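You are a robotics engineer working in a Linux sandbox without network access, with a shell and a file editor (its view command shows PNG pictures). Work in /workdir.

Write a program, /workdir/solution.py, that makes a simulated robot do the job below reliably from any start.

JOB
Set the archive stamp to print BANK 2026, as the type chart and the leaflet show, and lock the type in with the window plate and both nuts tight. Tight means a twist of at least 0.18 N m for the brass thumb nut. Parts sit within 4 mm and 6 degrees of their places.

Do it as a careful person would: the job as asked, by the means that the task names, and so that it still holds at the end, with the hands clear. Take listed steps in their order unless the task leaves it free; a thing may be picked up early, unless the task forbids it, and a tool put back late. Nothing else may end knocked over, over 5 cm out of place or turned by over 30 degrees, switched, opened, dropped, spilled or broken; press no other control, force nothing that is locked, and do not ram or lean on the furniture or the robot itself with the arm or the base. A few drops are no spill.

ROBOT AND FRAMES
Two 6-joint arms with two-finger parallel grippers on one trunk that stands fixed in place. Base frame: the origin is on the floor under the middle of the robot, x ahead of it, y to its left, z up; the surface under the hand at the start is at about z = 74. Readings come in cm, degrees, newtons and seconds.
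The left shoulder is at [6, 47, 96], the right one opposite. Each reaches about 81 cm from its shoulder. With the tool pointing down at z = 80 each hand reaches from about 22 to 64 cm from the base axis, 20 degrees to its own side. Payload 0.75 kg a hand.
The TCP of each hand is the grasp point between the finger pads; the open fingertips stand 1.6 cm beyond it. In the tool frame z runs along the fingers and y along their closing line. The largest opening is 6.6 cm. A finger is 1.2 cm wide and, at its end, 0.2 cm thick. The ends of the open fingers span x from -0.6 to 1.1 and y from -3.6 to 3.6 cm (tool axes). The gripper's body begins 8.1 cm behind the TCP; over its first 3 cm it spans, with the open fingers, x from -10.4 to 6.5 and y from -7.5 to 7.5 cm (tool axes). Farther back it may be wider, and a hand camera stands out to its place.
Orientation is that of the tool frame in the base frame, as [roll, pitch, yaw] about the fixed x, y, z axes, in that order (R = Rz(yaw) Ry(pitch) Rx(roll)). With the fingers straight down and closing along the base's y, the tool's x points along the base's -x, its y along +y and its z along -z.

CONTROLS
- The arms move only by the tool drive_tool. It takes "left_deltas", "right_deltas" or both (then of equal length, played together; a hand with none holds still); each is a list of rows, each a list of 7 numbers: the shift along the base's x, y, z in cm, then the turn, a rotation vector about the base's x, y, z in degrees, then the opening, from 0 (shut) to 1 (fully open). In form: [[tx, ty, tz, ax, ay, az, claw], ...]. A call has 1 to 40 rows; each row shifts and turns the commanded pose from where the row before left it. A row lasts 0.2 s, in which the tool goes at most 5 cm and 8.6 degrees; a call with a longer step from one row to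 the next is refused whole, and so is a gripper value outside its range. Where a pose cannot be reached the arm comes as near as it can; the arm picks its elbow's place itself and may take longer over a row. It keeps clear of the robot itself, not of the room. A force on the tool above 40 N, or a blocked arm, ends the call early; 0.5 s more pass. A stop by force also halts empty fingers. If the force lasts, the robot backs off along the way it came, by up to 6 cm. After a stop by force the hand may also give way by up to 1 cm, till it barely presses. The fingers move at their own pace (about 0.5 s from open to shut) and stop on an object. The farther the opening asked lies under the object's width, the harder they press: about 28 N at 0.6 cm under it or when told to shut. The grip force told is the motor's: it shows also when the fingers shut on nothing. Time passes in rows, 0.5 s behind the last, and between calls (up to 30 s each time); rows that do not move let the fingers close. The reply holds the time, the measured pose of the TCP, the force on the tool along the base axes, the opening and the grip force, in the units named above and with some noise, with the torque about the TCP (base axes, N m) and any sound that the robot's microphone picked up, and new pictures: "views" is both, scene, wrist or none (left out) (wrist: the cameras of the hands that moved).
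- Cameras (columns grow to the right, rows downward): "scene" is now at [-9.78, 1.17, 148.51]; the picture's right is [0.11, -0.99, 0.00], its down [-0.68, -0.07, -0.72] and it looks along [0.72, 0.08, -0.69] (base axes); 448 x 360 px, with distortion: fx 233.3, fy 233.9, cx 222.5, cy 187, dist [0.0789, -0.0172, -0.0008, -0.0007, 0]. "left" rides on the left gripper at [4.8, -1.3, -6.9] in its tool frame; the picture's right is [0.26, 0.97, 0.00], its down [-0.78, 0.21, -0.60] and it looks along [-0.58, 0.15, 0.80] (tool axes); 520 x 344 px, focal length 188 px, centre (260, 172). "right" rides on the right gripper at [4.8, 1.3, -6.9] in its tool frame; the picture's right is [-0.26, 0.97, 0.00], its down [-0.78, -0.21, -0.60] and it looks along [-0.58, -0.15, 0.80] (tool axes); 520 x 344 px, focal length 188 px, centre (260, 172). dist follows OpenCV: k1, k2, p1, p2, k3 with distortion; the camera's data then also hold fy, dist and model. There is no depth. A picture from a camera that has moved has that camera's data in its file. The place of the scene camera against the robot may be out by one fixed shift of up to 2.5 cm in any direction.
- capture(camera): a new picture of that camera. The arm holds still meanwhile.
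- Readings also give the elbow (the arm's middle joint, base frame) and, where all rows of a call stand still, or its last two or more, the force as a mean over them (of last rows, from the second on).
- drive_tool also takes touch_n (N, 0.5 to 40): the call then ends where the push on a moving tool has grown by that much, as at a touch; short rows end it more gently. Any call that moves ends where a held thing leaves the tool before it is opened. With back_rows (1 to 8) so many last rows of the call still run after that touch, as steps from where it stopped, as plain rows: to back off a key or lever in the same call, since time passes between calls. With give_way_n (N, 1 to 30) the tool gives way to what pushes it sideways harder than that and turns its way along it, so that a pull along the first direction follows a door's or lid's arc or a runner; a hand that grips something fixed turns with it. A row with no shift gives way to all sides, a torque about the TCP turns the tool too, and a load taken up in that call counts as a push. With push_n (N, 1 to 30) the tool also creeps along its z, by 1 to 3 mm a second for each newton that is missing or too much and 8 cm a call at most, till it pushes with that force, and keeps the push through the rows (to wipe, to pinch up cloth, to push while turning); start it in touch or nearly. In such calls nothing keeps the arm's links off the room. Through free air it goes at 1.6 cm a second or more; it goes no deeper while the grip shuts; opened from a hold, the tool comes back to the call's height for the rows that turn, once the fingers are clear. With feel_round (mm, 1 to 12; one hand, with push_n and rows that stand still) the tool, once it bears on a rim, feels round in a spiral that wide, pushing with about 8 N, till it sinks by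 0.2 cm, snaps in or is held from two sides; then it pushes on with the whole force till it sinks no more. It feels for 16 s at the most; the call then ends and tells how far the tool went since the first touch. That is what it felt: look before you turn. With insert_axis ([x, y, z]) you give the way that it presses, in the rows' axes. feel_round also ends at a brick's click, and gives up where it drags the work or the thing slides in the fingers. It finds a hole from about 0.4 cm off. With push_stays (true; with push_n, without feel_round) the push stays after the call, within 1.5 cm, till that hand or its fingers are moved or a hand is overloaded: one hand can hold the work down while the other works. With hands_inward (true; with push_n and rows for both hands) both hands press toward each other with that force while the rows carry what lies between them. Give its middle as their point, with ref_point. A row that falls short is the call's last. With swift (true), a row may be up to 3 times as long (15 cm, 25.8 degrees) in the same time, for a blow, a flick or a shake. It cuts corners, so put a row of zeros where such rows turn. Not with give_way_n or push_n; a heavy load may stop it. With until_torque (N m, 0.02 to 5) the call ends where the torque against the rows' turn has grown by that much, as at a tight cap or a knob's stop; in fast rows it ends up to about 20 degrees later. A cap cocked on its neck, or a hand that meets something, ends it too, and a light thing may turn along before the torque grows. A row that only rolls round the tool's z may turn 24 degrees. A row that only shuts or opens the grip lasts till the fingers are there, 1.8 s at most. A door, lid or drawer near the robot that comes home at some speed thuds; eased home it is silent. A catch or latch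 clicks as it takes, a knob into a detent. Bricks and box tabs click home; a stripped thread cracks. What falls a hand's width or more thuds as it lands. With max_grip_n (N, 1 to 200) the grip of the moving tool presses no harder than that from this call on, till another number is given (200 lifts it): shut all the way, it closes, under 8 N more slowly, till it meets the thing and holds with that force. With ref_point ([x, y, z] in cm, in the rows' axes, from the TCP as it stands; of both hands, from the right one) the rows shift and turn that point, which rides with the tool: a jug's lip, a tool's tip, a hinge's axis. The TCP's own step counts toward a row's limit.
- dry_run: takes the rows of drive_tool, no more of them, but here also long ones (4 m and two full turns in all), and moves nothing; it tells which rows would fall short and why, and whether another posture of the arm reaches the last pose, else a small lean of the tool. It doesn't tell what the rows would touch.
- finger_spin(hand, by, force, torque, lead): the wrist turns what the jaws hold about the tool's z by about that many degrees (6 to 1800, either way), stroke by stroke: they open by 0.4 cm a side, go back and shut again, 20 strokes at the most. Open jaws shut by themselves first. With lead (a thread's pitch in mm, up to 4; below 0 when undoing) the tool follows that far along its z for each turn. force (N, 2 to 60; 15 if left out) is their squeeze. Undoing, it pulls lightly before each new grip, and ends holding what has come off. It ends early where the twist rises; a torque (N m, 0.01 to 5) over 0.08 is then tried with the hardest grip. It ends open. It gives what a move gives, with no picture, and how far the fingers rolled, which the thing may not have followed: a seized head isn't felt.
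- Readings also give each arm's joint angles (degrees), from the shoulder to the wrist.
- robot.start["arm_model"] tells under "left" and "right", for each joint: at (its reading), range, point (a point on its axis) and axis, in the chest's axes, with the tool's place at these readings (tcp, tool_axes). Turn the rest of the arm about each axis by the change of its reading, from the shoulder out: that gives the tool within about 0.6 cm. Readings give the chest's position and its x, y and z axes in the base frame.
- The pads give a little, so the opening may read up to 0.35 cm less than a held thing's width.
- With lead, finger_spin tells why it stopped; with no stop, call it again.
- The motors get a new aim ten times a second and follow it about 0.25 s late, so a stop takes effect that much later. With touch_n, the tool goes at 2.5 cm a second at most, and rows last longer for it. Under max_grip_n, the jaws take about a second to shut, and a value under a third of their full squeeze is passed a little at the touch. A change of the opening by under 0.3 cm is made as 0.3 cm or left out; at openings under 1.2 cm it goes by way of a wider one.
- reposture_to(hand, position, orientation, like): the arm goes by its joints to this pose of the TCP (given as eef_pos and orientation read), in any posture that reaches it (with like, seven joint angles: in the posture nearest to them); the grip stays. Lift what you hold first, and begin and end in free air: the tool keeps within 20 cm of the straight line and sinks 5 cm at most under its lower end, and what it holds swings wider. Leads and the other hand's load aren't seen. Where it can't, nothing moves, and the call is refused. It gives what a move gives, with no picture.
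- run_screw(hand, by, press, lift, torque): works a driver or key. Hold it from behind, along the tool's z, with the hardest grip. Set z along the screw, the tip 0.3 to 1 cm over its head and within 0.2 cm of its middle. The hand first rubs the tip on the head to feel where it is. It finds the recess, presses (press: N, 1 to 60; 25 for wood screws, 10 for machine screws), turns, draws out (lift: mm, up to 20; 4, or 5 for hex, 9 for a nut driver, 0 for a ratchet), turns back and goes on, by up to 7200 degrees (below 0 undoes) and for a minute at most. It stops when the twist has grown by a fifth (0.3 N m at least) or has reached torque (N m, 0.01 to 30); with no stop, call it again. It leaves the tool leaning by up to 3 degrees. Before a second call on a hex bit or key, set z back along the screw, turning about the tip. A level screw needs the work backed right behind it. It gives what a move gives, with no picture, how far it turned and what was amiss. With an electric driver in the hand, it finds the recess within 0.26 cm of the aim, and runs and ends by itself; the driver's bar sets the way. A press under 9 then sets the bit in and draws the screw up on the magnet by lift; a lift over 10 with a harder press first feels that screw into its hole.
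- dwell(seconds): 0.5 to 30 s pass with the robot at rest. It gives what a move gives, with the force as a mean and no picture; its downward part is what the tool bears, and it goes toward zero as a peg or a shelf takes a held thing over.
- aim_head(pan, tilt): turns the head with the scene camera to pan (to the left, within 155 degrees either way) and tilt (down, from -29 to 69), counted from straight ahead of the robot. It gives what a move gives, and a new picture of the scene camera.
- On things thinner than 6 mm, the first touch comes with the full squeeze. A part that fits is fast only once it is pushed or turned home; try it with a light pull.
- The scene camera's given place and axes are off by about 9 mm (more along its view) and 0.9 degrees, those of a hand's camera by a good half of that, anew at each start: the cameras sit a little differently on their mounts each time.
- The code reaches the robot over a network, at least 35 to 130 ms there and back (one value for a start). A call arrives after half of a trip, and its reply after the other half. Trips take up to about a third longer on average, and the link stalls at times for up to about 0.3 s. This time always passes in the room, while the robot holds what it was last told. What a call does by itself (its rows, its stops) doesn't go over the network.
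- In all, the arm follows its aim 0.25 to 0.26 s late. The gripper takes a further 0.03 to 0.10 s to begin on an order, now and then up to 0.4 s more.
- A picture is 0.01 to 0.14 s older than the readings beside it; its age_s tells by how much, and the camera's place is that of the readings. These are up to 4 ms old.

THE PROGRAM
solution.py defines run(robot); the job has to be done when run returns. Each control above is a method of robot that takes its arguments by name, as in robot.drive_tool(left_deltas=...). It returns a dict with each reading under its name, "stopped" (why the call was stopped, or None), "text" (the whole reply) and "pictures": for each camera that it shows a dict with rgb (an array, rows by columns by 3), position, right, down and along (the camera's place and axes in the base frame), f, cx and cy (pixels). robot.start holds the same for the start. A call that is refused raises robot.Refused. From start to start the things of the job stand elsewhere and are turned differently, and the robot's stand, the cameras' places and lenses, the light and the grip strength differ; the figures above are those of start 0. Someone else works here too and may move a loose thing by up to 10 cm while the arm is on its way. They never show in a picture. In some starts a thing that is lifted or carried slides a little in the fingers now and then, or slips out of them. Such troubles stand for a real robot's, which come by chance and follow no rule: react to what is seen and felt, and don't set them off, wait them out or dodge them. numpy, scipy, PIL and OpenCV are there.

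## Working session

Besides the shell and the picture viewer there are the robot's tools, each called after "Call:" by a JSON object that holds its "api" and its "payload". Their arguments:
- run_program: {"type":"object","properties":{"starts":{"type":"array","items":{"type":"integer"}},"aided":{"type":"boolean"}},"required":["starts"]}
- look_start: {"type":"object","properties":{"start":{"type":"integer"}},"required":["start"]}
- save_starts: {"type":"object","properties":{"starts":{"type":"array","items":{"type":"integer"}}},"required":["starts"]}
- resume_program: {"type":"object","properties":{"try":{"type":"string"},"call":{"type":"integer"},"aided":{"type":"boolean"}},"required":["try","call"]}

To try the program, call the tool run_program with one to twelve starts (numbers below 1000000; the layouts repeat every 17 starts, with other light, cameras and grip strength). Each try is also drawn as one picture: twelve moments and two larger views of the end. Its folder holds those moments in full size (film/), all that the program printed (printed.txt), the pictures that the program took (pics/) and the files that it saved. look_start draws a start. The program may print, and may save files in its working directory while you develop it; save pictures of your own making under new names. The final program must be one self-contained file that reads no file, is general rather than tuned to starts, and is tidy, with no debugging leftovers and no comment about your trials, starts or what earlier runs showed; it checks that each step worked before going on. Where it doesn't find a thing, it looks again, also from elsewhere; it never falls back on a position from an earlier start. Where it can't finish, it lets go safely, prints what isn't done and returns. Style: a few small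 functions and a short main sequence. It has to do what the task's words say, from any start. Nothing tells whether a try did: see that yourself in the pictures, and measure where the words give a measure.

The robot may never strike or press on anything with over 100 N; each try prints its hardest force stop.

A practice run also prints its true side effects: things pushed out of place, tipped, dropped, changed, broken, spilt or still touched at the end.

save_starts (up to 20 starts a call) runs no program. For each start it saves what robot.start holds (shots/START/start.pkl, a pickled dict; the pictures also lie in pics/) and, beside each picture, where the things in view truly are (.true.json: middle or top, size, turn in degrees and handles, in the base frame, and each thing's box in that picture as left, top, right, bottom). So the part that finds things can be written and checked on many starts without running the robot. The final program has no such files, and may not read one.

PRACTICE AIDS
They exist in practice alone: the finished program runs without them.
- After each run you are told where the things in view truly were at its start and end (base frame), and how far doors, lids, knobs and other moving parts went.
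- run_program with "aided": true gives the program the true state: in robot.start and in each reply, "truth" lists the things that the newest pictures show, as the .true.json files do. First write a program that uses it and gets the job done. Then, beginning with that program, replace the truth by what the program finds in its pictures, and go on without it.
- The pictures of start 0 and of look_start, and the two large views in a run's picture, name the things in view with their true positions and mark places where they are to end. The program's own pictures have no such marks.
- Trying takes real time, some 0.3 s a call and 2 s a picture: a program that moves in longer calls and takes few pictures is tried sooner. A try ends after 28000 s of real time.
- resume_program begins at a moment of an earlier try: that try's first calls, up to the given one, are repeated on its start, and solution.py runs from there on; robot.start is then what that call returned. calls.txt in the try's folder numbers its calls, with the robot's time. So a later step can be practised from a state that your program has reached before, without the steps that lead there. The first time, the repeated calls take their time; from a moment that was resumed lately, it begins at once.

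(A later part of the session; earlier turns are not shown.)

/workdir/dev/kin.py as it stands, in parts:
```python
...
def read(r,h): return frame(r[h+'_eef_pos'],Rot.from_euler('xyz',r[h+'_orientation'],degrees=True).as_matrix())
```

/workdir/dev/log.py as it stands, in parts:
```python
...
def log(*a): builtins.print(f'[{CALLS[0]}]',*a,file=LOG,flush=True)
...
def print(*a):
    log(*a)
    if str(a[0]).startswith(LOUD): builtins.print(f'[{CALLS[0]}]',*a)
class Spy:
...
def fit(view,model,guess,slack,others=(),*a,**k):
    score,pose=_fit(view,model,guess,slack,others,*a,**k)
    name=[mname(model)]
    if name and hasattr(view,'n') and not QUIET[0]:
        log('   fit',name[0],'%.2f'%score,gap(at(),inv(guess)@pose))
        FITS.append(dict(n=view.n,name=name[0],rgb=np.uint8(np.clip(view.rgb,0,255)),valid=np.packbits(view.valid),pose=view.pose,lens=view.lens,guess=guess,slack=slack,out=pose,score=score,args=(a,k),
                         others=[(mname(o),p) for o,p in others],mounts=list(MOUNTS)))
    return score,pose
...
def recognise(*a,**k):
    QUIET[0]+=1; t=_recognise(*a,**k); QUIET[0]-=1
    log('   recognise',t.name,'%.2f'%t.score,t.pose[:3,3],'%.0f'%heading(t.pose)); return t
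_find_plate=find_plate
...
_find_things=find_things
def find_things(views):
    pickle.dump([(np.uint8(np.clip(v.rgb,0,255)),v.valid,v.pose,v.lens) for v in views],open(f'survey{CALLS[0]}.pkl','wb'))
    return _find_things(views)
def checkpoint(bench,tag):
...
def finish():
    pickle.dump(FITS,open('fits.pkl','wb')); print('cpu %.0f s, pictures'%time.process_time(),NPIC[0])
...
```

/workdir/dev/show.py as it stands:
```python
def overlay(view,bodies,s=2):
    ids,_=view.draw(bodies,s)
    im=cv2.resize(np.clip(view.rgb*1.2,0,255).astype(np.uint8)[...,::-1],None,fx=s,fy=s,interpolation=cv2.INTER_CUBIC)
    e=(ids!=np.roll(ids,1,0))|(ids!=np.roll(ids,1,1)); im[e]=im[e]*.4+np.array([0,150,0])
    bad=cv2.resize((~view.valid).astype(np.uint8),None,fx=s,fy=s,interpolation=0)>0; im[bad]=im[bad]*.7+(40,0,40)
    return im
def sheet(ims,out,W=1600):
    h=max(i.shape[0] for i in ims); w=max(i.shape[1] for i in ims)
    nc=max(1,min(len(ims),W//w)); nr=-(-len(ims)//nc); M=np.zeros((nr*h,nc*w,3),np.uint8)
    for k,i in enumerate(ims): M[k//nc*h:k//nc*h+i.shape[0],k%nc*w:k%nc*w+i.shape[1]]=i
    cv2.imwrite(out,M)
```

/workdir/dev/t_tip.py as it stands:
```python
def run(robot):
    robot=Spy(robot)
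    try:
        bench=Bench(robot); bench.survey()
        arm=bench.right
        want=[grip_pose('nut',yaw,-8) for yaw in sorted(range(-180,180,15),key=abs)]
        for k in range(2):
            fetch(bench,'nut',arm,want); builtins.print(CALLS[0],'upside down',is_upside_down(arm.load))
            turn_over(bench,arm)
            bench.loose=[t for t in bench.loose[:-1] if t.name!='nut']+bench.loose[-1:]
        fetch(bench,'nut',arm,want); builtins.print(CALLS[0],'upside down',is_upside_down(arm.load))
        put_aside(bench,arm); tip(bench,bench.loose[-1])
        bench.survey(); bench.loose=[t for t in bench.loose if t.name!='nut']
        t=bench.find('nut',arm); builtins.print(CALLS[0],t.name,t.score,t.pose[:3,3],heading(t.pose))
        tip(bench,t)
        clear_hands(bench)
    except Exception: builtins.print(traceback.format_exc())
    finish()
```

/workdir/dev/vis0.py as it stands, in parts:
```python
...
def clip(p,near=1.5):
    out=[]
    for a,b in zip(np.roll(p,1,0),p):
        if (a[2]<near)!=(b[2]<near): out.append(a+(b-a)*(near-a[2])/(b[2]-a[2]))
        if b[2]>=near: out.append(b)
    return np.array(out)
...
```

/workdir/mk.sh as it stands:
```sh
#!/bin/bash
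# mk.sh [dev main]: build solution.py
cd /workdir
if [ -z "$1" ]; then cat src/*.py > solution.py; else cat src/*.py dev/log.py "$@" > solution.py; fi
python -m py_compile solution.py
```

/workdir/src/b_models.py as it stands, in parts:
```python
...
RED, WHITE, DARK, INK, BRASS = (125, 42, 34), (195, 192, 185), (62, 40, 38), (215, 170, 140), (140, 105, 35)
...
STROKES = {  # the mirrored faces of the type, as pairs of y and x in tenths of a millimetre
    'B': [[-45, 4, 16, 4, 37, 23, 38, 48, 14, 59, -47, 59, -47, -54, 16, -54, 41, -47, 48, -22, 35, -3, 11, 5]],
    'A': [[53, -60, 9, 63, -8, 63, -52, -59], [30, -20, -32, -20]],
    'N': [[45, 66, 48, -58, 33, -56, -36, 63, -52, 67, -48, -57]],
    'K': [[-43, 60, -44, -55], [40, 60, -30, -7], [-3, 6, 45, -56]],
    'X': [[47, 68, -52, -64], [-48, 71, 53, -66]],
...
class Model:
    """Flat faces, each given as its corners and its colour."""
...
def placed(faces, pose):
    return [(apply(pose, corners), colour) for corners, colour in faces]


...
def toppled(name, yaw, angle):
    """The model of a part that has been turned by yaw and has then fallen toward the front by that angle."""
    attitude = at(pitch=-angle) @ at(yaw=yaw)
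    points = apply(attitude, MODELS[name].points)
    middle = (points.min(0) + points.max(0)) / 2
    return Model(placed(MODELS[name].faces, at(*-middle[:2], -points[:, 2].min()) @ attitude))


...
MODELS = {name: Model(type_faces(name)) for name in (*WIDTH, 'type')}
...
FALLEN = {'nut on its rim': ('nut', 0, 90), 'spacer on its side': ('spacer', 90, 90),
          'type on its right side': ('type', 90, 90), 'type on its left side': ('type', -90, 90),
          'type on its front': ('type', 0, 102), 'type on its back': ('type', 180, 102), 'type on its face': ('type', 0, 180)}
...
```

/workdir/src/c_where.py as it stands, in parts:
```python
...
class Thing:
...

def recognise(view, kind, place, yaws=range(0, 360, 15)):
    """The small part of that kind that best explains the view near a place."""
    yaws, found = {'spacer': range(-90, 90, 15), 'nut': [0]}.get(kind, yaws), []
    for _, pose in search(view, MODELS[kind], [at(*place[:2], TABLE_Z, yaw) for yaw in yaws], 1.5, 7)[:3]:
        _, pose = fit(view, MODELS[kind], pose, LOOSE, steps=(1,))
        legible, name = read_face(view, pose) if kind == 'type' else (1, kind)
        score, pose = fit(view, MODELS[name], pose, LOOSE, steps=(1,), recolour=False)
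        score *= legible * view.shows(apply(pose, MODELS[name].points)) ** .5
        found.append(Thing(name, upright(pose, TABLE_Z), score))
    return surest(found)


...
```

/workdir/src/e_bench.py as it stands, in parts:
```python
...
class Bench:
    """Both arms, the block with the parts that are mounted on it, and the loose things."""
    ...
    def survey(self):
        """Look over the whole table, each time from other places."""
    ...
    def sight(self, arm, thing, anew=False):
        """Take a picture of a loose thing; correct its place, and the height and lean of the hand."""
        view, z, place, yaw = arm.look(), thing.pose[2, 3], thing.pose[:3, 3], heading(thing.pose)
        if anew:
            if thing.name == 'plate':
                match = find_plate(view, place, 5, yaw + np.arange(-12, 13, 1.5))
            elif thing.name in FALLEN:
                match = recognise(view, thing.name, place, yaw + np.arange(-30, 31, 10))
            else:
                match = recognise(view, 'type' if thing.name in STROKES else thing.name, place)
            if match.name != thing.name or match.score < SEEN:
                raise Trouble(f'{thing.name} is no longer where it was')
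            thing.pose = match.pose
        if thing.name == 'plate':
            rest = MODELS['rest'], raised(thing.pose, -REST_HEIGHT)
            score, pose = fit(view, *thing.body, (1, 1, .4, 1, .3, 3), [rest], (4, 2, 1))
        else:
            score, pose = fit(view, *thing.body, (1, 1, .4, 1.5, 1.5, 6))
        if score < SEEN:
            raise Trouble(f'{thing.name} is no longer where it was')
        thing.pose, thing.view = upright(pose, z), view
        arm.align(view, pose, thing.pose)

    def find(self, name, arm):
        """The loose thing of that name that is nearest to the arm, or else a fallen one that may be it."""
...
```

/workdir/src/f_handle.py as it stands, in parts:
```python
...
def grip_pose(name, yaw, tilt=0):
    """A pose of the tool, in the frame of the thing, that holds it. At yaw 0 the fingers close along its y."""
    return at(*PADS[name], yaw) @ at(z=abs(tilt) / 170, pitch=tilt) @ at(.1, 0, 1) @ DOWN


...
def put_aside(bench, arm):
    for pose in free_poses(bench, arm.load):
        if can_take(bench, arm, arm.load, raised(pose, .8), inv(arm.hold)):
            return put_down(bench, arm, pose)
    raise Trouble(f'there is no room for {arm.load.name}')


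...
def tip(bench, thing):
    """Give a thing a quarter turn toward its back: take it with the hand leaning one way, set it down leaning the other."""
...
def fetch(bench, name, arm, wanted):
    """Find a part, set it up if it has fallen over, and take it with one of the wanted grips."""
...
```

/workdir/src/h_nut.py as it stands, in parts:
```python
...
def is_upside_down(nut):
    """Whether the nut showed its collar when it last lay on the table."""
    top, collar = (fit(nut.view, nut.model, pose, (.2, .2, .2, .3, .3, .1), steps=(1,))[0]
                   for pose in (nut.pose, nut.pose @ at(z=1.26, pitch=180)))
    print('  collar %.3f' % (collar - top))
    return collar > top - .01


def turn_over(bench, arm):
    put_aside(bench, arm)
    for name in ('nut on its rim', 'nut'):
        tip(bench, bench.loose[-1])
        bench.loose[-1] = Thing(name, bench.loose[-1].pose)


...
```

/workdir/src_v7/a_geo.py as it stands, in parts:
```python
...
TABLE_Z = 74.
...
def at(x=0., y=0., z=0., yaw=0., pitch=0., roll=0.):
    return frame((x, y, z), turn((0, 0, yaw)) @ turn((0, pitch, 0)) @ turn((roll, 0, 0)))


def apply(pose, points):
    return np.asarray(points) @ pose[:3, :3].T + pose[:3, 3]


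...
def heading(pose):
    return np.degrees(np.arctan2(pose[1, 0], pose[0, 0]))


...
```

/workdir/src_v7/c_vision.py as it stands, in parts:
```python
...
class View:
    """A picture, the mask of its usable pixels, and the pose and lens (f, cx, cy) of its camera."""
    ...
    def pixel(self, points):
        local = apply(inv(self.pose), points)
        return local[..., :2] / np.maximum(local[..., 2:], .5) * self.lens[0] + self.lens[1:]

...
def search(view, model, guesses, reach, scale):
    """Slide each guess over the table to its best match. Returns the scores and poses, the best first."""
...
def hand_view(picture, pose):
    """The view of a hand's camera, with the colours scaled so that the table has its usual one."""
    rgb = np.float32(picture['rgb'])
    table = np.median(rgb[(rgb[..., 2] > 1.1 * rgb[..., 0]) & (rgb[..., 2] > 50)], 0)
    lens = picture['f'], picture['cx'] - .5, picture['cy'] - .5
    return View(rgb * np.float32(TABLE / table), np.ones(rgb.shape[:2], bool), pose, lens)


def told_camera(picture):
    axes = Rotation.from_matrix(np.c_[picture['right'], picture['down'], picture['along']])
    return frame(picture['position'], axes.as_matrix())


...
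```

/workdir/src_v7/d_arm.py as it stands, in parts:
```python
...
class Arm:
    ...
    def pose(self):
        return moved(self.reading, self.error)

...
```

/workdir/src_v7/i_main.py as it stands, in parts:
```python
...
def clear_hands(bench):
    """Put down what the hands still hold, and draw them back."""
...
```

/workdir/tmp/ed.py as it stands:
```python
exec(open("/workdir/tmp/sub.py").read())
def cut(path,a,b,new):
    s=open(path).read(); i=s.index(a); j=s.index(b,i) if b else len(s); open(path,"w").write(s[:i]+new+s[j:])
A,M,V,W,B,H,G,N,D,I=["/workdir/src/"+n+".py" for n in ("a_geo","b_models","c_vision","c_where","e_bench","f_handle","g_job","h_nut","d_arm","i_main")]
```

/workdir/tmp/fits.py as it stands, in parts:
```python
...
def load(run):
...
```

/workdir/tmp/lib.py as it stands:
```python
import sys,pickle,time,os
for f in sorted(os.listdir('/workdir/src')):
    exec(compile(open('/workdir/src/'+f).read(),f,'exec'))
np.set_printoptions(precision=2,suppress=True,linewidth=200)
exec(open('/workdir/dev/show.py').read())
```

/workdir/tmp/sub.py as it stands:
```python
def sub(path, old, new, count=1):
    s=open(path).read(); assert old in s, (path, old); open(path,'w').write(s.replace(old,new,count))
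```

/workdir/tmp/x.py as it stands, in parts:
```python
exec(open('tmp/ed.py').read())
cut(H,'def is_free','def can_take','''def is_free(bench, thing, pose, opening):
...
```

View /workdir/tmp/a.png

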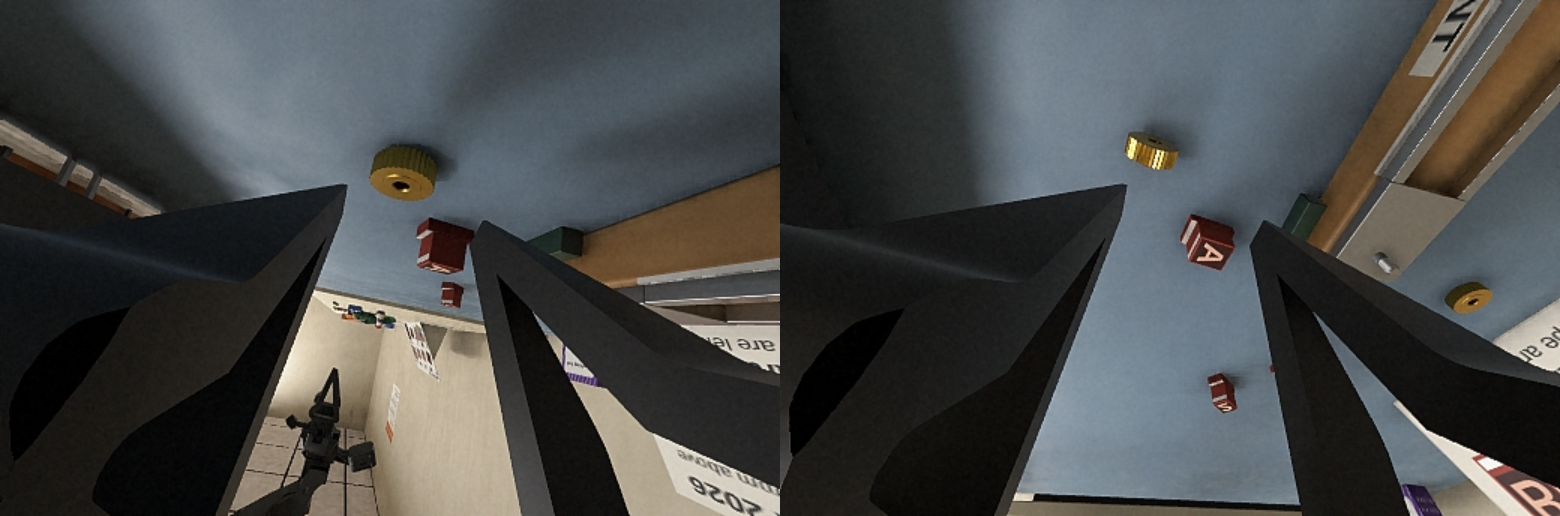

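```bash
cd /workdir && cat tmp/fits.py | head -50; cat > tmp/rim.py <<'E'
exec(open('tmp/fits.py').read().split('if __name__')[0])
import json
F=load('066_start116')
f=[x for x in F if x['n']==64][0]
def pic(n):
    d=json.load(open(f'runs/066_start116/pics/{n}.json')); d['rgb']=cv2.imread(f'runs/066_start116/pics/{n}.png')[...,::-1]; return d
p0=pic('080_left'); print([ (x['n'],x['name']) for x in F][-4:])
f=[x for x in F if x['n']==62][0]
corr=inv(told_camera(p0))@f['view'].pose
p=pic('096_left'); v=hand_view(p,told_camera(p)@corr)
ims=[]
for place in ((33,1),(32,.6),(31.5,-.5)):
    t=recognise(v,'nut on its rim',np.r_[place,74]); print(t.score,t.pose[:3,3],heading(t.pose))
    c=v.pixel(apply(t.pose,(0,0,1))); u0,v0=np.clip(c-50,0,(420,244)).astype(int)
    ims.append(overlay(v,[t.body],4)[v0*4:v0*4+400,u0*4:u0*4+400])
sheet(ims,'tmp/a.png')
E
python tmp/rim.py
```

```text
exec(open('/workdir/tmp/lib.py').read())
BM={}
def load(run):
    F=pickle.load(open(f'runs/{run}/fits.pkl','rb'))
    for f in F:
        f['view']=View(np.float32(f['rgb']),np.unpackbits(f['valid'])[:344*520].reshape(344,520)>0,f['pose'],f['lens'])
        key=tuple((n,p.tobytes()) for n,p in f.get('mounts',[]))
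        if key not in BM: BM[key]=Model(block_faces()+sum([placed(MODELS[n].faces,p) for n,p in f.get('mounts',[])],[]))
        get=lambda n: BM[key] if n=='block' else MODELS[n]
        f['model']=get(f['name']); f['oth']=[(get(n),p) for n,p in f['others']]
    return F
if __name__=='__main__' and len(sys.argv)>2:
    F=load(sys.argv[1]); ims=[]
    for n in sys.argv[2:]:
        f=[f for f in F if f['n']==int(n)][-1]
        ims.append(overlay(f['view'],[(f['model'],f['out'])]+f['oth'],2)[:480,120:920])
    sheet(ims,'tmp/a.png')
[(51, 'nut'), (51, 'nut'), (62, 'nut'), (64, 'nut')]
0.14686208963394165 [31.89 -0.91 74.  ] 98.29742079418466
0.3729076385498047 [30.33 -1.17 74.  ] 89.99283722470187
0.3723648488521576 [30.34 -1.16 74.  ] 90.01880812328714
```

View /workdir/tmp/a.png

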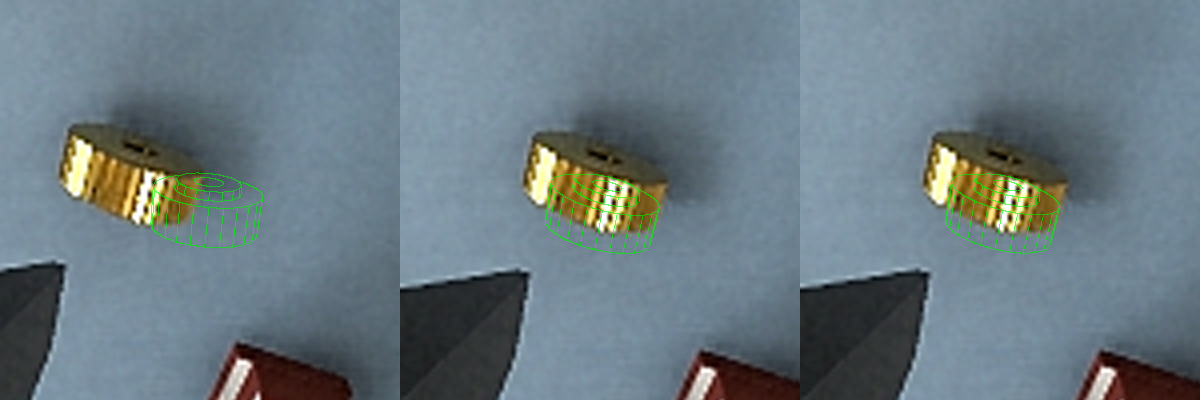

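```bash
cd /workdir && cp -r src src_v8 && cat > tmp/e.py <<'E'
exec(open('tmp/ed.py').read())
sub(M,'''    attitude = at(pitch=-angle) @ at(yaw=yaw)
    points = apply(attitude, MODELS[name].points)
    middle = (points.min(0) + points.max(0)) / 2
    return Model(placed(MODELS[name].faces, at(*-middle[:2], -points[:, 2].min()) @ attitude))
''','''    model, attitude = MODELS[name], at(pitch=-angle) @ at(yaw=yaw)
    points = apply(attitude, model.points)
    middle = (points.min(0) + points.max(0)) / 2
    before, after = (np.interp(model.normals @ up, (0, 1), (.6, 1)) for up in ((0, 0, 1), attitude[2, :3]))
    faces = [(corners, np.multiply(colour, light)) for (corners, colour), light in zip(model.faces, after / before)]
    return Model(placed(faces, at(*-middle[:2], -points[:, 2].min()) @ attitude))
''')
sub(W,'''def recognise(view, kind, place, yaws=range(0, 360, 15)):
    """The small part of that kind that best explains the view near a place."""
    yaws, found = {'spacer': range(-90, 90, 15), 'nut': [0]}.get(kind, yaws), []
    for _, pose in search(view, MODELS[kind], [at(*place[:2], TABLE_Z, yaw) for yaw in yaws], 1.5, 7)[:3]:
''','''def without_glints(view):
    return View(np.where(view.rgb[..., :1] > 155, np.float32(BRASS), view.rgb), view.valid, view.pose, view.lens)


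def recognise(view, kind, place, yaws=range(0, 360, 15), reach=1.5):
    """The small part of that kind that best explains the view near a place."""
    yaws, found = {'spacer': range(-90, 90, 15), 'nut': [0]}.get(kind, yaws), []
    view = without_glints(view) if kind == 'nut on its rim' else view
    for _, pose in search(view, MODELS[kind], [at(*place[:2], TABLE_Z, yaw) for yaw in yaws], reach, 7)[:3]:
''')
E
python tmp/e.py; cat tmp/lib.py | head -30; sed -i "s/t=recognise(v,'nut on its rim',np.r_\[place,74\])/t=recognise(v,'nut on its rim',np.r_[place,74],reach=4)/" tmp/rim.py; python tmp/rim.py
```

```text
import sys,pickle,time,os
for f in sorted(os.listdir('/workdir/src')):
    exec(compile(open('/workdir/src/'+f).read(),f,'exec'))
np.set_printoptions(precision=2,suppress=True,linewidth=200)
exec(open('/workdir/dev/show.py').read())
[(51, 'nut'), (51, 'nut'), (62, 'nut'), (64, 'nut')]
0.6286537051200867 [29.74 -0.88 74.  ] -99.87259321465879
0.6269904971122742 [29.75 -0.85 74.  ] -99.78348300472265
0.5985710620880127 [29.78 -0.76 74.  ] -100.1227606829333
```

View /workdir/tmp/a.png

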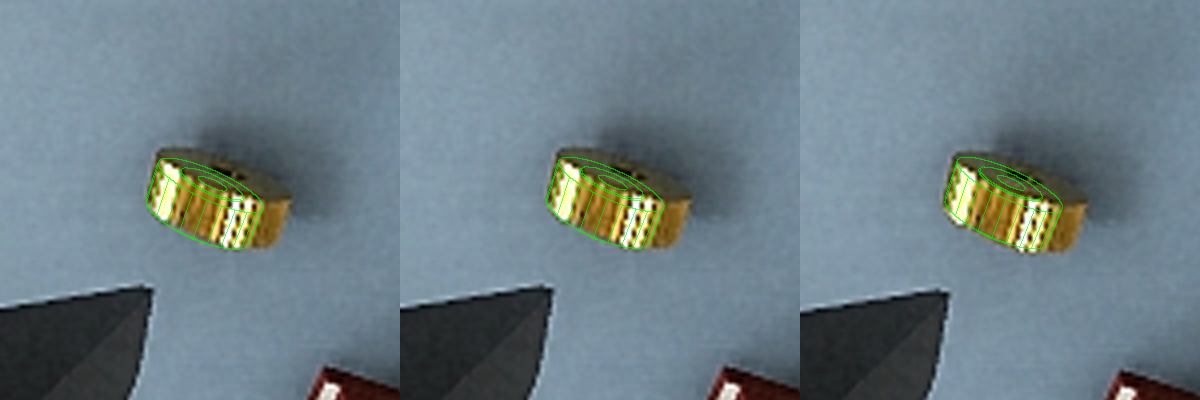

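```bash
cd /workdir && cat > tmp/e.py <<'E'
exec(open('tmp/ed.py').read())
sub('dev/log.py','''    log('   recognise',t.name''','''    view=a[0]
    if hasattr(view,'n'): FITS.append(dict(n=view.n,name=t.name,rgb=np.uint8(np.clip(view.rgb,0,255)),valid=np.packbits(view.valid),pose=view.pose,lens=view.lens,guess=at(*a[2]),slack=None,out=t.pose,score=t.score,args=(a[1:],k),others=[],mounts=[])) if LIVE[0] else 0
    log('   recognise',t.name''')
sub('dev/log.py','''def find_things(views):
    pickle.dump([(np.uint8(np.clip(v.rgb,0,255)),v.valid,v.pose,v.lens) for v in views],open(f'survey{CALLS[0]}.pkl','wb'))
    return _find_things(views)''','''LIVE=[1]
def find_things(views):
    pickle.dump([(np.uint8(np.clip(v.rgb,0,255)),v.valid,v.pose,v.lens) for v in views],open(f'survey{CALLS[0]}.pkl','wb'))
    LIVE[0]=0; r=_find_things(views); LIVE[0]=1
    return r''')
sub(B,'''            elif thing.name in FALLEN:
                match = recognise(view, thing.name, place, yaw + np.arange(-30, 31, 10))
            else:
                match = recognise(view, 'type' if thing.name in STROKES else thing.name, place)
''','''            elif thing.name in STROKES:
                match = recognise(view, 'type', place)
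            else:
                match = recognise(view, thing.name, place, yaw + np.arange(-30, 31, 10), 3.5)
''')
sub(B,'''        else:
            score, pose = fit(view, *thing.body, (1, 1, .4, 1.5, 1.5, 6))''','''        else:
            score, pose = fit(without_glints(view, thing.name), *thing.body, (1, 1, .4, 1.5, 1.5, 6))''')
sub(W,'''def without_glints(view):
    return View(np.where(view.rgb[..., :1] > 155, np.float32(BRASS), view.rgb), view.valid, view.pose, view.lens)
''','''def without_glints(view, kind):
    """The knurls of a nut on its rim mirror the lamp."""
    glints = (view.rgb[..., :1] > 155) & (kind == 'nut on its rim')
    return View(np.where(glints, np.float32(BRASS), view.rgb), view.valid, view.pose, view.lens)
''')
sub(W,'''    view = without_glints(view) if kind == 'nut on its rim' else view
''','''    view = without_glints(view, kind)
''')
E
python tmp/e.py; grep -n "hasattr(view,'n')" dev/log.py | cut -c1-80
cat >> dev/log.py <<'E'
_wg=without_glints
def without_glints(view,kind):
    v=_wg(view,kind)
    if hasattr(view,'n'): v.n=view.n
    return v
E
./mk.sh dev/t_tip.py
```

```text
47:    if name and hasattr(view,'n') and not QUIET[0]:
56:    if hasattr(view,'n'): FITS.append(dict(n=view.n,name=t.name,rgb=np.uint8(
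```

Call:
{"api": "run_program", "payload": {"starts": [116]}}

```text
start 116: the program ran to its end; ended at 133 s after 76 calls; force stops 0; side effects: none; picture: runs/067_start116/film.png
truly, at the start (base frame, cm): letter b type middle [50.6, 36.4, 75.3], turned -99.0 degrees; letter a type middle [36.5, -4.0, 75.3], turned -97.0 degrees; letter n type middle [35.4, 45.1, 75.3], turned -115.0 degrees; letter k type middle [58.5, -13.8, 75.3], turned -89.0 degrees; type spacer middle [46.2, 30.7, 75.0], turned -59.0 degrees; figure two type middle [43.6, -20.7, 75.3], turned -134.0 degrees; figure nought type middle [37.2, 21.6, 75.3], turned -110.0 degrees; figure two type middle [48.5, 40.9, 75.3], turned -76.0 degrees; figure six type middle [53.4, -10.7, 75.3], turned -112.0 degrees; window plate middle [59.4, 35.7, 75.5], turned -97.0 degrees; brass thumb nut middle [58.1, -4.7, 74.5], turned 58.0 degrees; brass thumb nut middle [58.8, -18.5, 74.5], turned 67.0 degrees; figure five type middle [43.0, 36.5, 75.3], turned -86.0 degrees; plate rest middle [59.4, 35.7, 74.6], turned -97.0 degrees; stamp block middle [45.0, 10.0, 76.6], turned -90.0 degrees; letter x type middle [49.0, -16.5, 75.3], turned -97.0 degrees
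truly, at the end (base frame, cm): letter b type middle [50.6, 36.4, 75.3], turned -99.0 degrees; letter a type middle [36.5, -4.0, 75.3], turned -97.0 degrees; letter n type middle [35.4, 45.1, 75.3], turned -115.0 degrees; letter k type middle [58.5, -13.8, 75.3], turned -89.0 degrees; figure two type middle [43.6, -20.7, 75.3], turned -134.0 degrees; figure nought type middle [37.2, 21.6, 75.3], turned -110.0 degrees; brass thumb nut middle [58.1, -4.7, 74.5], turned 58.0 degrees; brass thumb nut middle [32.2, 0.6, 75.3], turned 177.0 degrees; stamp block middle [45.0, 10.0, 76.6], turned -90.0 degrees; letter x type middle [49.0, -16.5, 75.3], turned -97.0 degrees; figure five type middle [43.0, 36.5, 75.3], turned -86.0 degrees; type chart middle [74.1, -6.0, 83.5], turned -96.0 degrees
54 upside down False
Traceback (most recent call last):
  File "solution.py", line 1512, in run
    turn_over(bench,arm)
    ~~~~~~~~~^^^^^^^^^^^
  File "solution.py", line 1249, in turn_over
    tip(bench, bench.loose[-1])
    ~~~^^^^^^^^^^^^^^^^^^^^^^^^
  File "solution.py", line 1034, in tip
    bring(bench, thing, arm, [grip_pose(thing.name, yaw + side, tilt) for side, tilt in ((180, 40), (0, -40)) for yaw in yaws])
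    ~~~~~^^^^^^^^^^^^^^^^^^^^^^^^^^^^^^^^^^^^^^^^^^^^^^^^^^^^^^^^^^^^^^^^^^^^^^^^^^^^^^^^^^^^^^^^^^^^^^^^^^^^^^^^^^^^^^^^^^^^^^
  File "solution.py", line 1026, in bring
    relay(bench, thing, arm, wanted)
    ~~~~~^^^^^^^^^^^^^^^^^^^^^^^^^^^
  File "solution.py", line 1015, in relay
    take(bench, helper, thing, grip_pose(thing.name, yaw, tilt))
    ~~~~^^^^^^^^^^^^^^^^^^^^^^^^^^^^^^^^^^^^^^^^^^^^^^^^^^^^^^^^
  File "solution.py", line 949, in take
    bench.sight(arm, thing, anew=True)
    ~~~~~~~~~~~^^^^^^^^^^^^^^^^^^^^^^^
  File "solution.py", line 867, in sight
    raise Trouble(f'{thing.name} is no longer where it was')
<run_path>.Trouble: nut on its rim is no longer where it was

[76] cpu 11 s, pictures 26
```

```bash
cd /workdir && tail -8 runs/067_start116/dev.txt; cat > tmp/rim.py <<'E'
exec(open('tmp/fits.py').read().split('if __name__')[0])
F=load('067_start116')
f=F[-1]; v=f['view']; print(f['n'],f['name'],f['score'],f['guess'][:3,3],f['out'][:3,3],f['args'],v.pose[:3,3])
ims=[]
def show(pose):
    c=v.pixel(apply(pose,(0,0,1))); u0,v0=np.clip(c-50,0,(420,244)).astype(int)
    ims.append(overlay(v,[(f['model'],pose)],4)[v0*4:v0*4+400,u0*4:u0*4+400])
show(f['out'])
w=without_glints(v,'nut on its rim')
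for dz in (0,.7,1.4,2.1):
    s,p=search(w,f['model'],[at(*f['guess'][:2,3],74+dz,y) for y in range(0,360,15)],4.5,7)[0]
    s2,p2=fit(w,f['model'],p,(1.5,1.5,1,2,2,15),steps=(2,1)); print(dz,s,p[:3,3],heading(p),s2,p2[:3,3],heading(p2)); show(p2)
sheet(ims,'tmp/a.png')
E
python tmp/rim.py
```

```text
[67]   l to [33.94 2.35 79.31] off [-0.13 0.12 -0.68 0.48 0.98 0.27] w 2.44 sag [-0.19 -0.85 -0.53 -0.11 -0.04 -0.55] fr [0.10 0.97 0.44 0.15 0.19 0.40]
[69]   l to [33.00 2.17 77.98] off [0.11 -0.15 0.45 -0.29 -0.59 -0.19] w 2.44 sag [-0.24 -1.55 -0.38 -0.18 -0.25 -0.10] fr [0.10 1.00 0.44 0.15 0.18 0.38]
[70]   l to [33.00 2.17 75.48] off [0.20 -0.33 0.49 -0.70 -0.39 0.40] w 2.44 sag [-0.19 -1.15 -0.30 -0.36 -0.15 -0.11] fr [0.10 1.01 0.44 0.15 0.18 0.38]
[72]    grip 4.24 4.24
[73]   l to [33.12 4.47 78.97] off [-0.12 0.04 -0.22 0.18 0.57 0.46] w 4.24 sag [-0.19 -1.15 -0.30 -0.36 -0.15 -0.11] fr [0.10 1.01 0.44 0.15 0.18 0.38]
[75]   l to [33.28 0.06 83.55] off [-0.27 -0.06 0.01 -0.10 0.26 -0.52] w 4.24 sag [-0.15 -1.25 -0.35 -0.28 -0.12 0.10] fr [0.11 1.03 0.43 0.17 0.19 0.34]
[76]    recognise nut on its rim 0.39 [31.37 -0.37 74.00] 87
[76] cpu 11 s, pictures 26
76 nut on its rim 0.38685718178749084 [33.28  0.56 74.  ] [31.37 -0.37 74.  ] (('nut on its rim', array([33.28,  0.56, 74.  ]), array([ 60.46,  70.46,  80.46,  90.46, 100.46, 110.46, 120.46]), 3.5), {}) [31.38  4.04 89.85]
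0 0.8384281396865845 [31.42 -0.16 74.  ] -90.00000000000001 0.90192914 [31.36 -0.18 74.09] -92.66467816817887
0.7 0.7879359722137451 [31.42 -0.01 74.7 ] -90.00000000000001 0.90255094 [31.36 -0.17 74.1 ] -92.64168968695537
1.4 0.7533077597618103 [31.42  0.27 75.4 ] -90.00000000000001 0.8984693 [31.36 -0.15 74.17] -92.68124133278475
2.1 0.65981525182724 [31.42  0.56 76.1 ] -90.00000000000001 0.898955 [31.36 -0.14 74.19] -92.6702812255214
```

View /workdir/tmp/a.png

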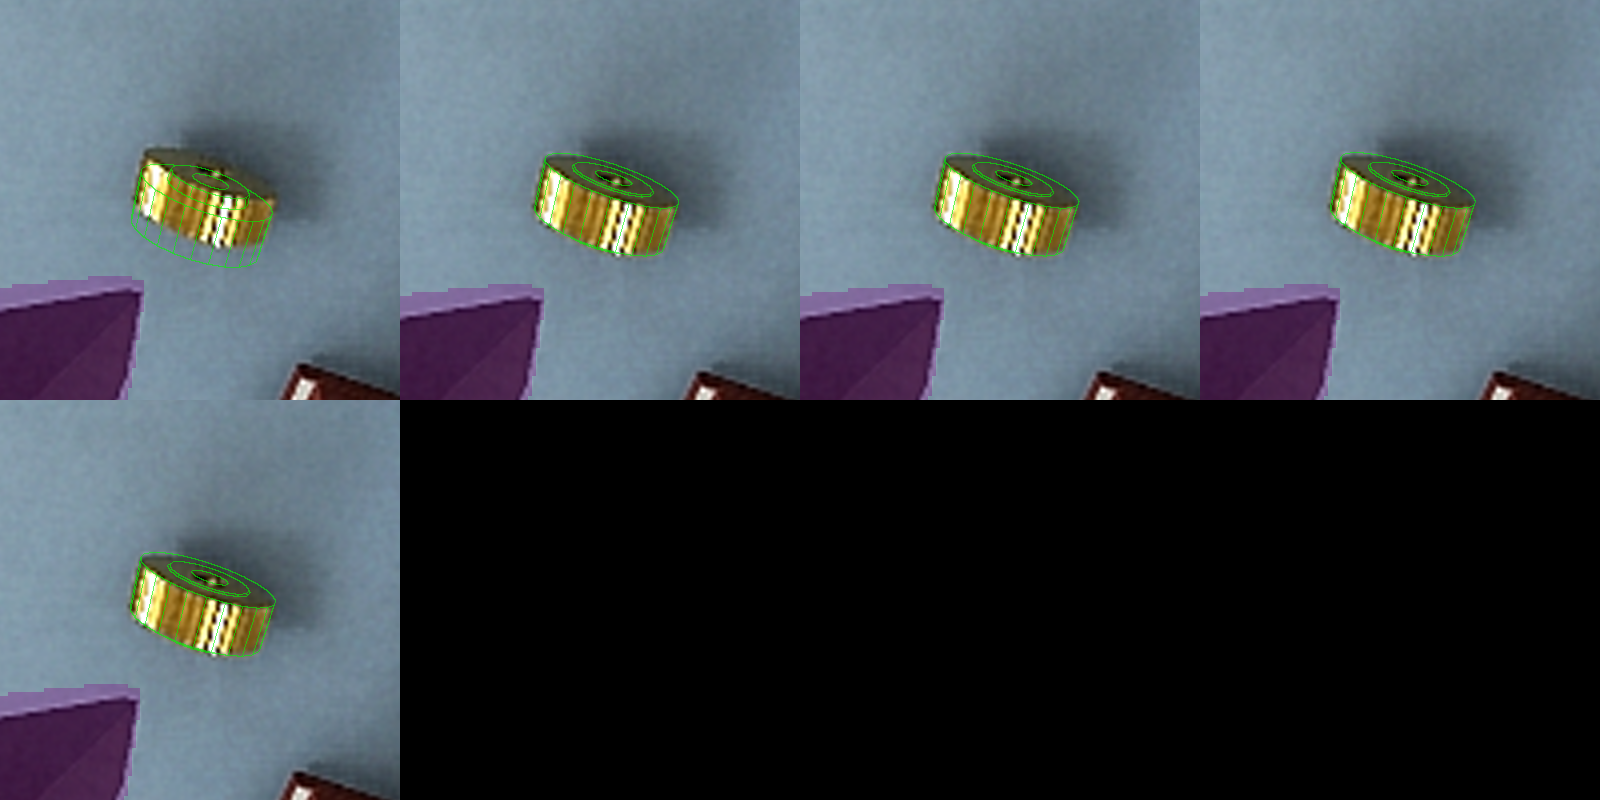

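```bash
cd /workdir && cat > dev/t_tip.py <<'E'
def run(robot):
    robot=Spy(robot)
    try:
        bench=Bench(robot); bench.survey()
        arm=bench.right
        want=[grip_pose('nut',yaw,-8) for yaw in sorted(range(-180,180,15),key=abs)]
        true=MODELS['nut on its rim']
        for k in range(2):
            fetch(bench,'nut',arm,want); builtins.print(CALLS[0],'upside down',is_upside_down(arm.load))
            MODELS['nut on its rim']=true if k else toppled('nut',0,-90)
            turn_over(bench,arm)
            bench.loose=[t for t in bench.loose[:-1] if t.name!='nut']+bench.loose[-1:]
        fetch(bench,'nut',arm,want); builtins.print(CALLS[0],'upside down',is_upside_down(arm.load))
        put_aside(bench,arm); tip(bench,bench.loose[-1])
        bench.survey(); bench.loose=[t for t in bench.loose if t.name!='nut']
        t=bench.find('nut',arm); builtins.print(CALLS[0],t.name,t.score,t.pose[:3,3],heading(t.pose))
        tip(bench,t); bench.loose[-1]=Thing('nut',bench.loose[-1].pose)
        fetch(bench,'nut',arm,want); builtins.print(CALLS[0],'upside down',is_upside_down(arm.load))
        clear_hands(bench)
    except Exception: builtins.print(traceback.format_exc())
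    finish()
E
./mk.sh dev/t_tip.py
```

```text
(no output)
```

Call:
{"api": "run_program", "payload": {"starts": [116,101]}}

```text
start 116: the program ran to its end; ended at 262 s after 129 calls; force stops 0; side effects: none; picture: runs/068_start116/film.png
truly, at the start (base frame, cm): letter b type middle [50.6, 36.4, 75.3], turned -99.0 degrees; letter a type middle [36.5, -4.0, 75.3], turned -97.0 degrees; letter n type middle [35.4, 45.1, 75.3], turned -115.0 degrees; letter k type middle [58.5, -13.8, 75.3], turned -89.0 degrees; type spacer middle [46.2, 30.7, 75.0], turned -59.0 degrees; figure two type middle [43.6, -20.7, 75.3], turned -134.0 degrees; figure nought type middle [37.2, 21.6, 75.3], turned -110.0 degrees; figure two type middle [48.5, 40.9, 75.3], turned -76.0 degrees; figure six type middle [53.4, -10.7, 75.3], turned -112.0 degrees; window plate middle [59.4, 35.7, 75.5], turned -97.0 degrees; brass thumb nut middle [58.1, -4.7, 74.5], turned 58.0 degrees; brass thumb nut middle [58.8, -18.5, 74.5], turned 67.0 degrees; figure five type middle [43.0, 36.5, 75.3], turned -86.0 degrees; plate rest middle [59.4, 35.7, 74.6], turned -97.0 degrees; stamp block middle [45.0, 10.0, 76.6], turned -90.0 degrees; letter x type middle [49.0, -16.5, 75.3], turned -97.0 degrees
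truly, at the end (base frame, cm): letter b type middle [50.6, 36.4, 75.3], turned -99.0 degrees; letter a type middle [36.5, -4.0, 75.3], turned -97.0 degrees; letter n type middle [35.4, 45.1, 75.3], turned -115.0 degrees; letter k type middle [58.5, -13.8, 75.3], turned -89.0 degrees; figure two type middle [43.6, -20.7, 75.3], turned -134.0 degrees; figure nought type middle [37.2, 21.6, 75.3], turned -110.0 degrees; figure two type middle [48.5, 40.9, 75.3], turned -76.0 degrees; window plate middle [59.4, 35.7, 75.5], turned -97.0 degrees; brass thumb nut middle [27.1, 3.5, 75.3], turned 88.0 degrees; stamp block middle [45.1, 9.9, 76.6], turned -90.0 degrees; figure five type middle [43.0, 36.5, 75.3], turned -86.0 degrees; plate rest middle [59.4, 35.7, 74.6], turned -97.0 degrees
54 upside down False
108 upside down True
Traceback (most recent call last):
  File "solution.py", line 1514, in run
    turn_over(bench,arm)
    ~~~~~~~~~^^^^^^^^^^^
  File "solution.py", line 1249, in turn_over
    tip(bench, bench.loose[-1])
    ~~~^^^^^^^^^^^^^^^^^^^^^^^^
  File "solution.py", line 1034, in tip
    bring(bench, thing, arm, [grip_pose(thing.name, yaw + side, tilt) for side, tilt in ((180, 40), (0, -40)) for yaw in yaws])
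    ~~~~~^^^^^^^^^^^^^^^^^^^^^^^^^^^^^^^^^^^^^^^^^^^^^^^^^^^^^^^^^^^^^^^^^^^^^^^^^^^^^^^^^^^^^^^^^^^^^^^^^^^^^^^^^^^^^^^^^^^^^^
  File "solution.py", line 1026, in bring
    relay(bench, thing, arm, wanted)
    ~~~~~^^^^^^^^^^^^^^^^^^^^^^^^^^^
  File "solution.py", line 1015, in relay
    take(bench, helper, thing, grip_pose(thing.name, yaw, tilt))
    ~~~~^^^^^^^^^^^^^^^^^^^^^^^^^^^^^^^^^^^^^^^^^^^^^^^^^^^^^^^^
  File "solution.py", line 949, in take
    bench.sight(arm, thing, anew=True)
    ~~~~~~~~~~~^^^^^^^^^^^^^^^^^^^^^^^
  File "solution.py", line 867, in sight
    raise Trouble(f'{thing.name} is no longer where it was')
<run_path>.Trouble: nut on its rim is no longer where it was

[129] cpu 16 s, pictures 34

start 101: the program ran to its end; ended at 334 s after 163 calls; force stops 0; side effects: none; picture: runs/068_start101/film.png
truly, at the start (base frame, cm): letter b type middle [44.1, 41.6, 75.3], turned -95.0 degrees; letter a type middle [37.5, -2.5, 75.3], turned -85.0 degrees; letter n type middle [33.3, 42.7, 75.3], turned -121.0 degrees; letter k type middle [49.9, -21.8, 75.3], turned -102.0 degrees; type spacer middle [38.1, 31.8, 75.0], turned -86.0 degrees; figure two type middle [34.0, -10.3, 75.3], turned -114.0 degrees; figure nought type middle [49.3, 33.7, 75.3], turned -61.0 degrees; figure two type middle [48.6, 45.1, 75.3], turned -83.0 degrees; figure six type middle [43.8, -14.3, 75.3], turned -120.0 degrees; window plate middle [57.7, 32.9, 75.5], turned -85.0 degrees; brass thumb nut middle [60.2, -9.2, 74.5], turned 65.0 degrees; brass thumb nut middle [60.9, -16.5, 74.5], turned 113.0 degrees; figure five type middle [43.0, 36.5, 75.3], turned -86.0 degrees; plate rest middle [57.7, 32.9, 74.6], turned -85.0 degrees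; stamp block middle [45.0, 10.0, 76.6], turned -90.0 degrees; letter x type middle [49.0, -16.5, 75.3], turned -97.0 degrees
truly, at the end (base frame, cm): letter b type middle [44.1, 41.6, 75.3], turned -95.0 degrees; letter a type middle [37.5, -2.5, 75.3], turned -85.0 degrees; letter n type middle [33.3, 42.7, 75.3], turned -121.0 degrees; letter k type middle [49.9, -21.8, 75.3], turned -102.0 degrees; type spacer middle [38.1, 31.8, 75.0], turned -86.0 degrees; figure two type middle [34.0, -10.3, 75.3], turned -114.0 degrees; figure two type middle [48.6, 45.1, 75.3], turned -83.0 degrees; figure six type middle [43.8, -14.3, 75.3], turned -120.0 degrees; window plate middle [57.7, 32.9, 75.5], turned -85.0 degrees; brass thumb nut middle [60.2, -9.2, 74.5], turned 65.0 degrees; brass thumb nut middle [33.8, -0.2, 74.5], turned -40.0 degrees; stamp block middle [45.0, 10.0, 76.6], turned -90.0 degrees; letter x type middle [49.0, -16.5, 75.3], turned -97.0 degrees; figure five type middle [43.0, 36.5, 75.3], turned -86.0 degrees; plate rest middle [57.7, 32.9, 74.6], turned -85.0 degrees
66 upside down False
121 upside down True
Traceback (most recent call last):
  File "solution.py", line 1514, in run
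    turn_over(bench,arm)
    ~~~~~~~~~^^^^^^^^^^^
  File "solution.py", line 1249, in turn_over
    tip(bench, bench.loose[-1])
    ~~~^^^^^^^^^^^^^^^^^^^^^^^^
  File "solution.py", line 1034, in tip
    bring(bench, thing, arm, [grip_pose(thing.name, yaw + side, tilt) for side, tilt in ((180, 40), (0, -40)) for yaw in yaws])
    ~~~~~^^^^^^^^^^^^^^^^^^^^^^^^^^^^^^^^^^^^^^^^^^^^^^^^^^^^^^^^^^^^^^^^^^^^^^^^^^^^^^^^^^^^^^^^^^^^^^^^^^^^^^^^^^^^^^^^^^^^^^
  File "solution.py", line 1025, in bring
    return take(bench, arm, thing, at(y=.3 * (thing.name == 'spacer')) @ grip)
  File "solution.py", line 953, in take
    grasp(arm, thing, tool())
    ~~~~~^^^^^^^^^^^^^^^^^^^^
  File "solution.py", line 938, in grasp
    arm.move(raised(arm.pose, 3.5), within=1)
    ~~~~~~~~^^^^^^^^^^^^^^^^^^^^^^^^^^^^^^^^^
  File "solution.py", line 711, in move
    q, side = self.glide(*goals)
              ~~~~~~~~~~^^^^^^^^
  File "solution.py", line 1437, in g
    r=f(s,*a,**k); after(s,r,*a,**k); return r
  File "solution.py", line 703, in glide
    self.send(commands)
    ~~~~~~~~~^^^^^^^^^^
  File "solution.py", line 686, in send
    raise Trouble(reason)
<run_path>.Trouble: stopped in row 5 (left hand): the held thing left the tool; the commanded pose is now the measured one

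[163] cpu 22 s, pictures 39
```

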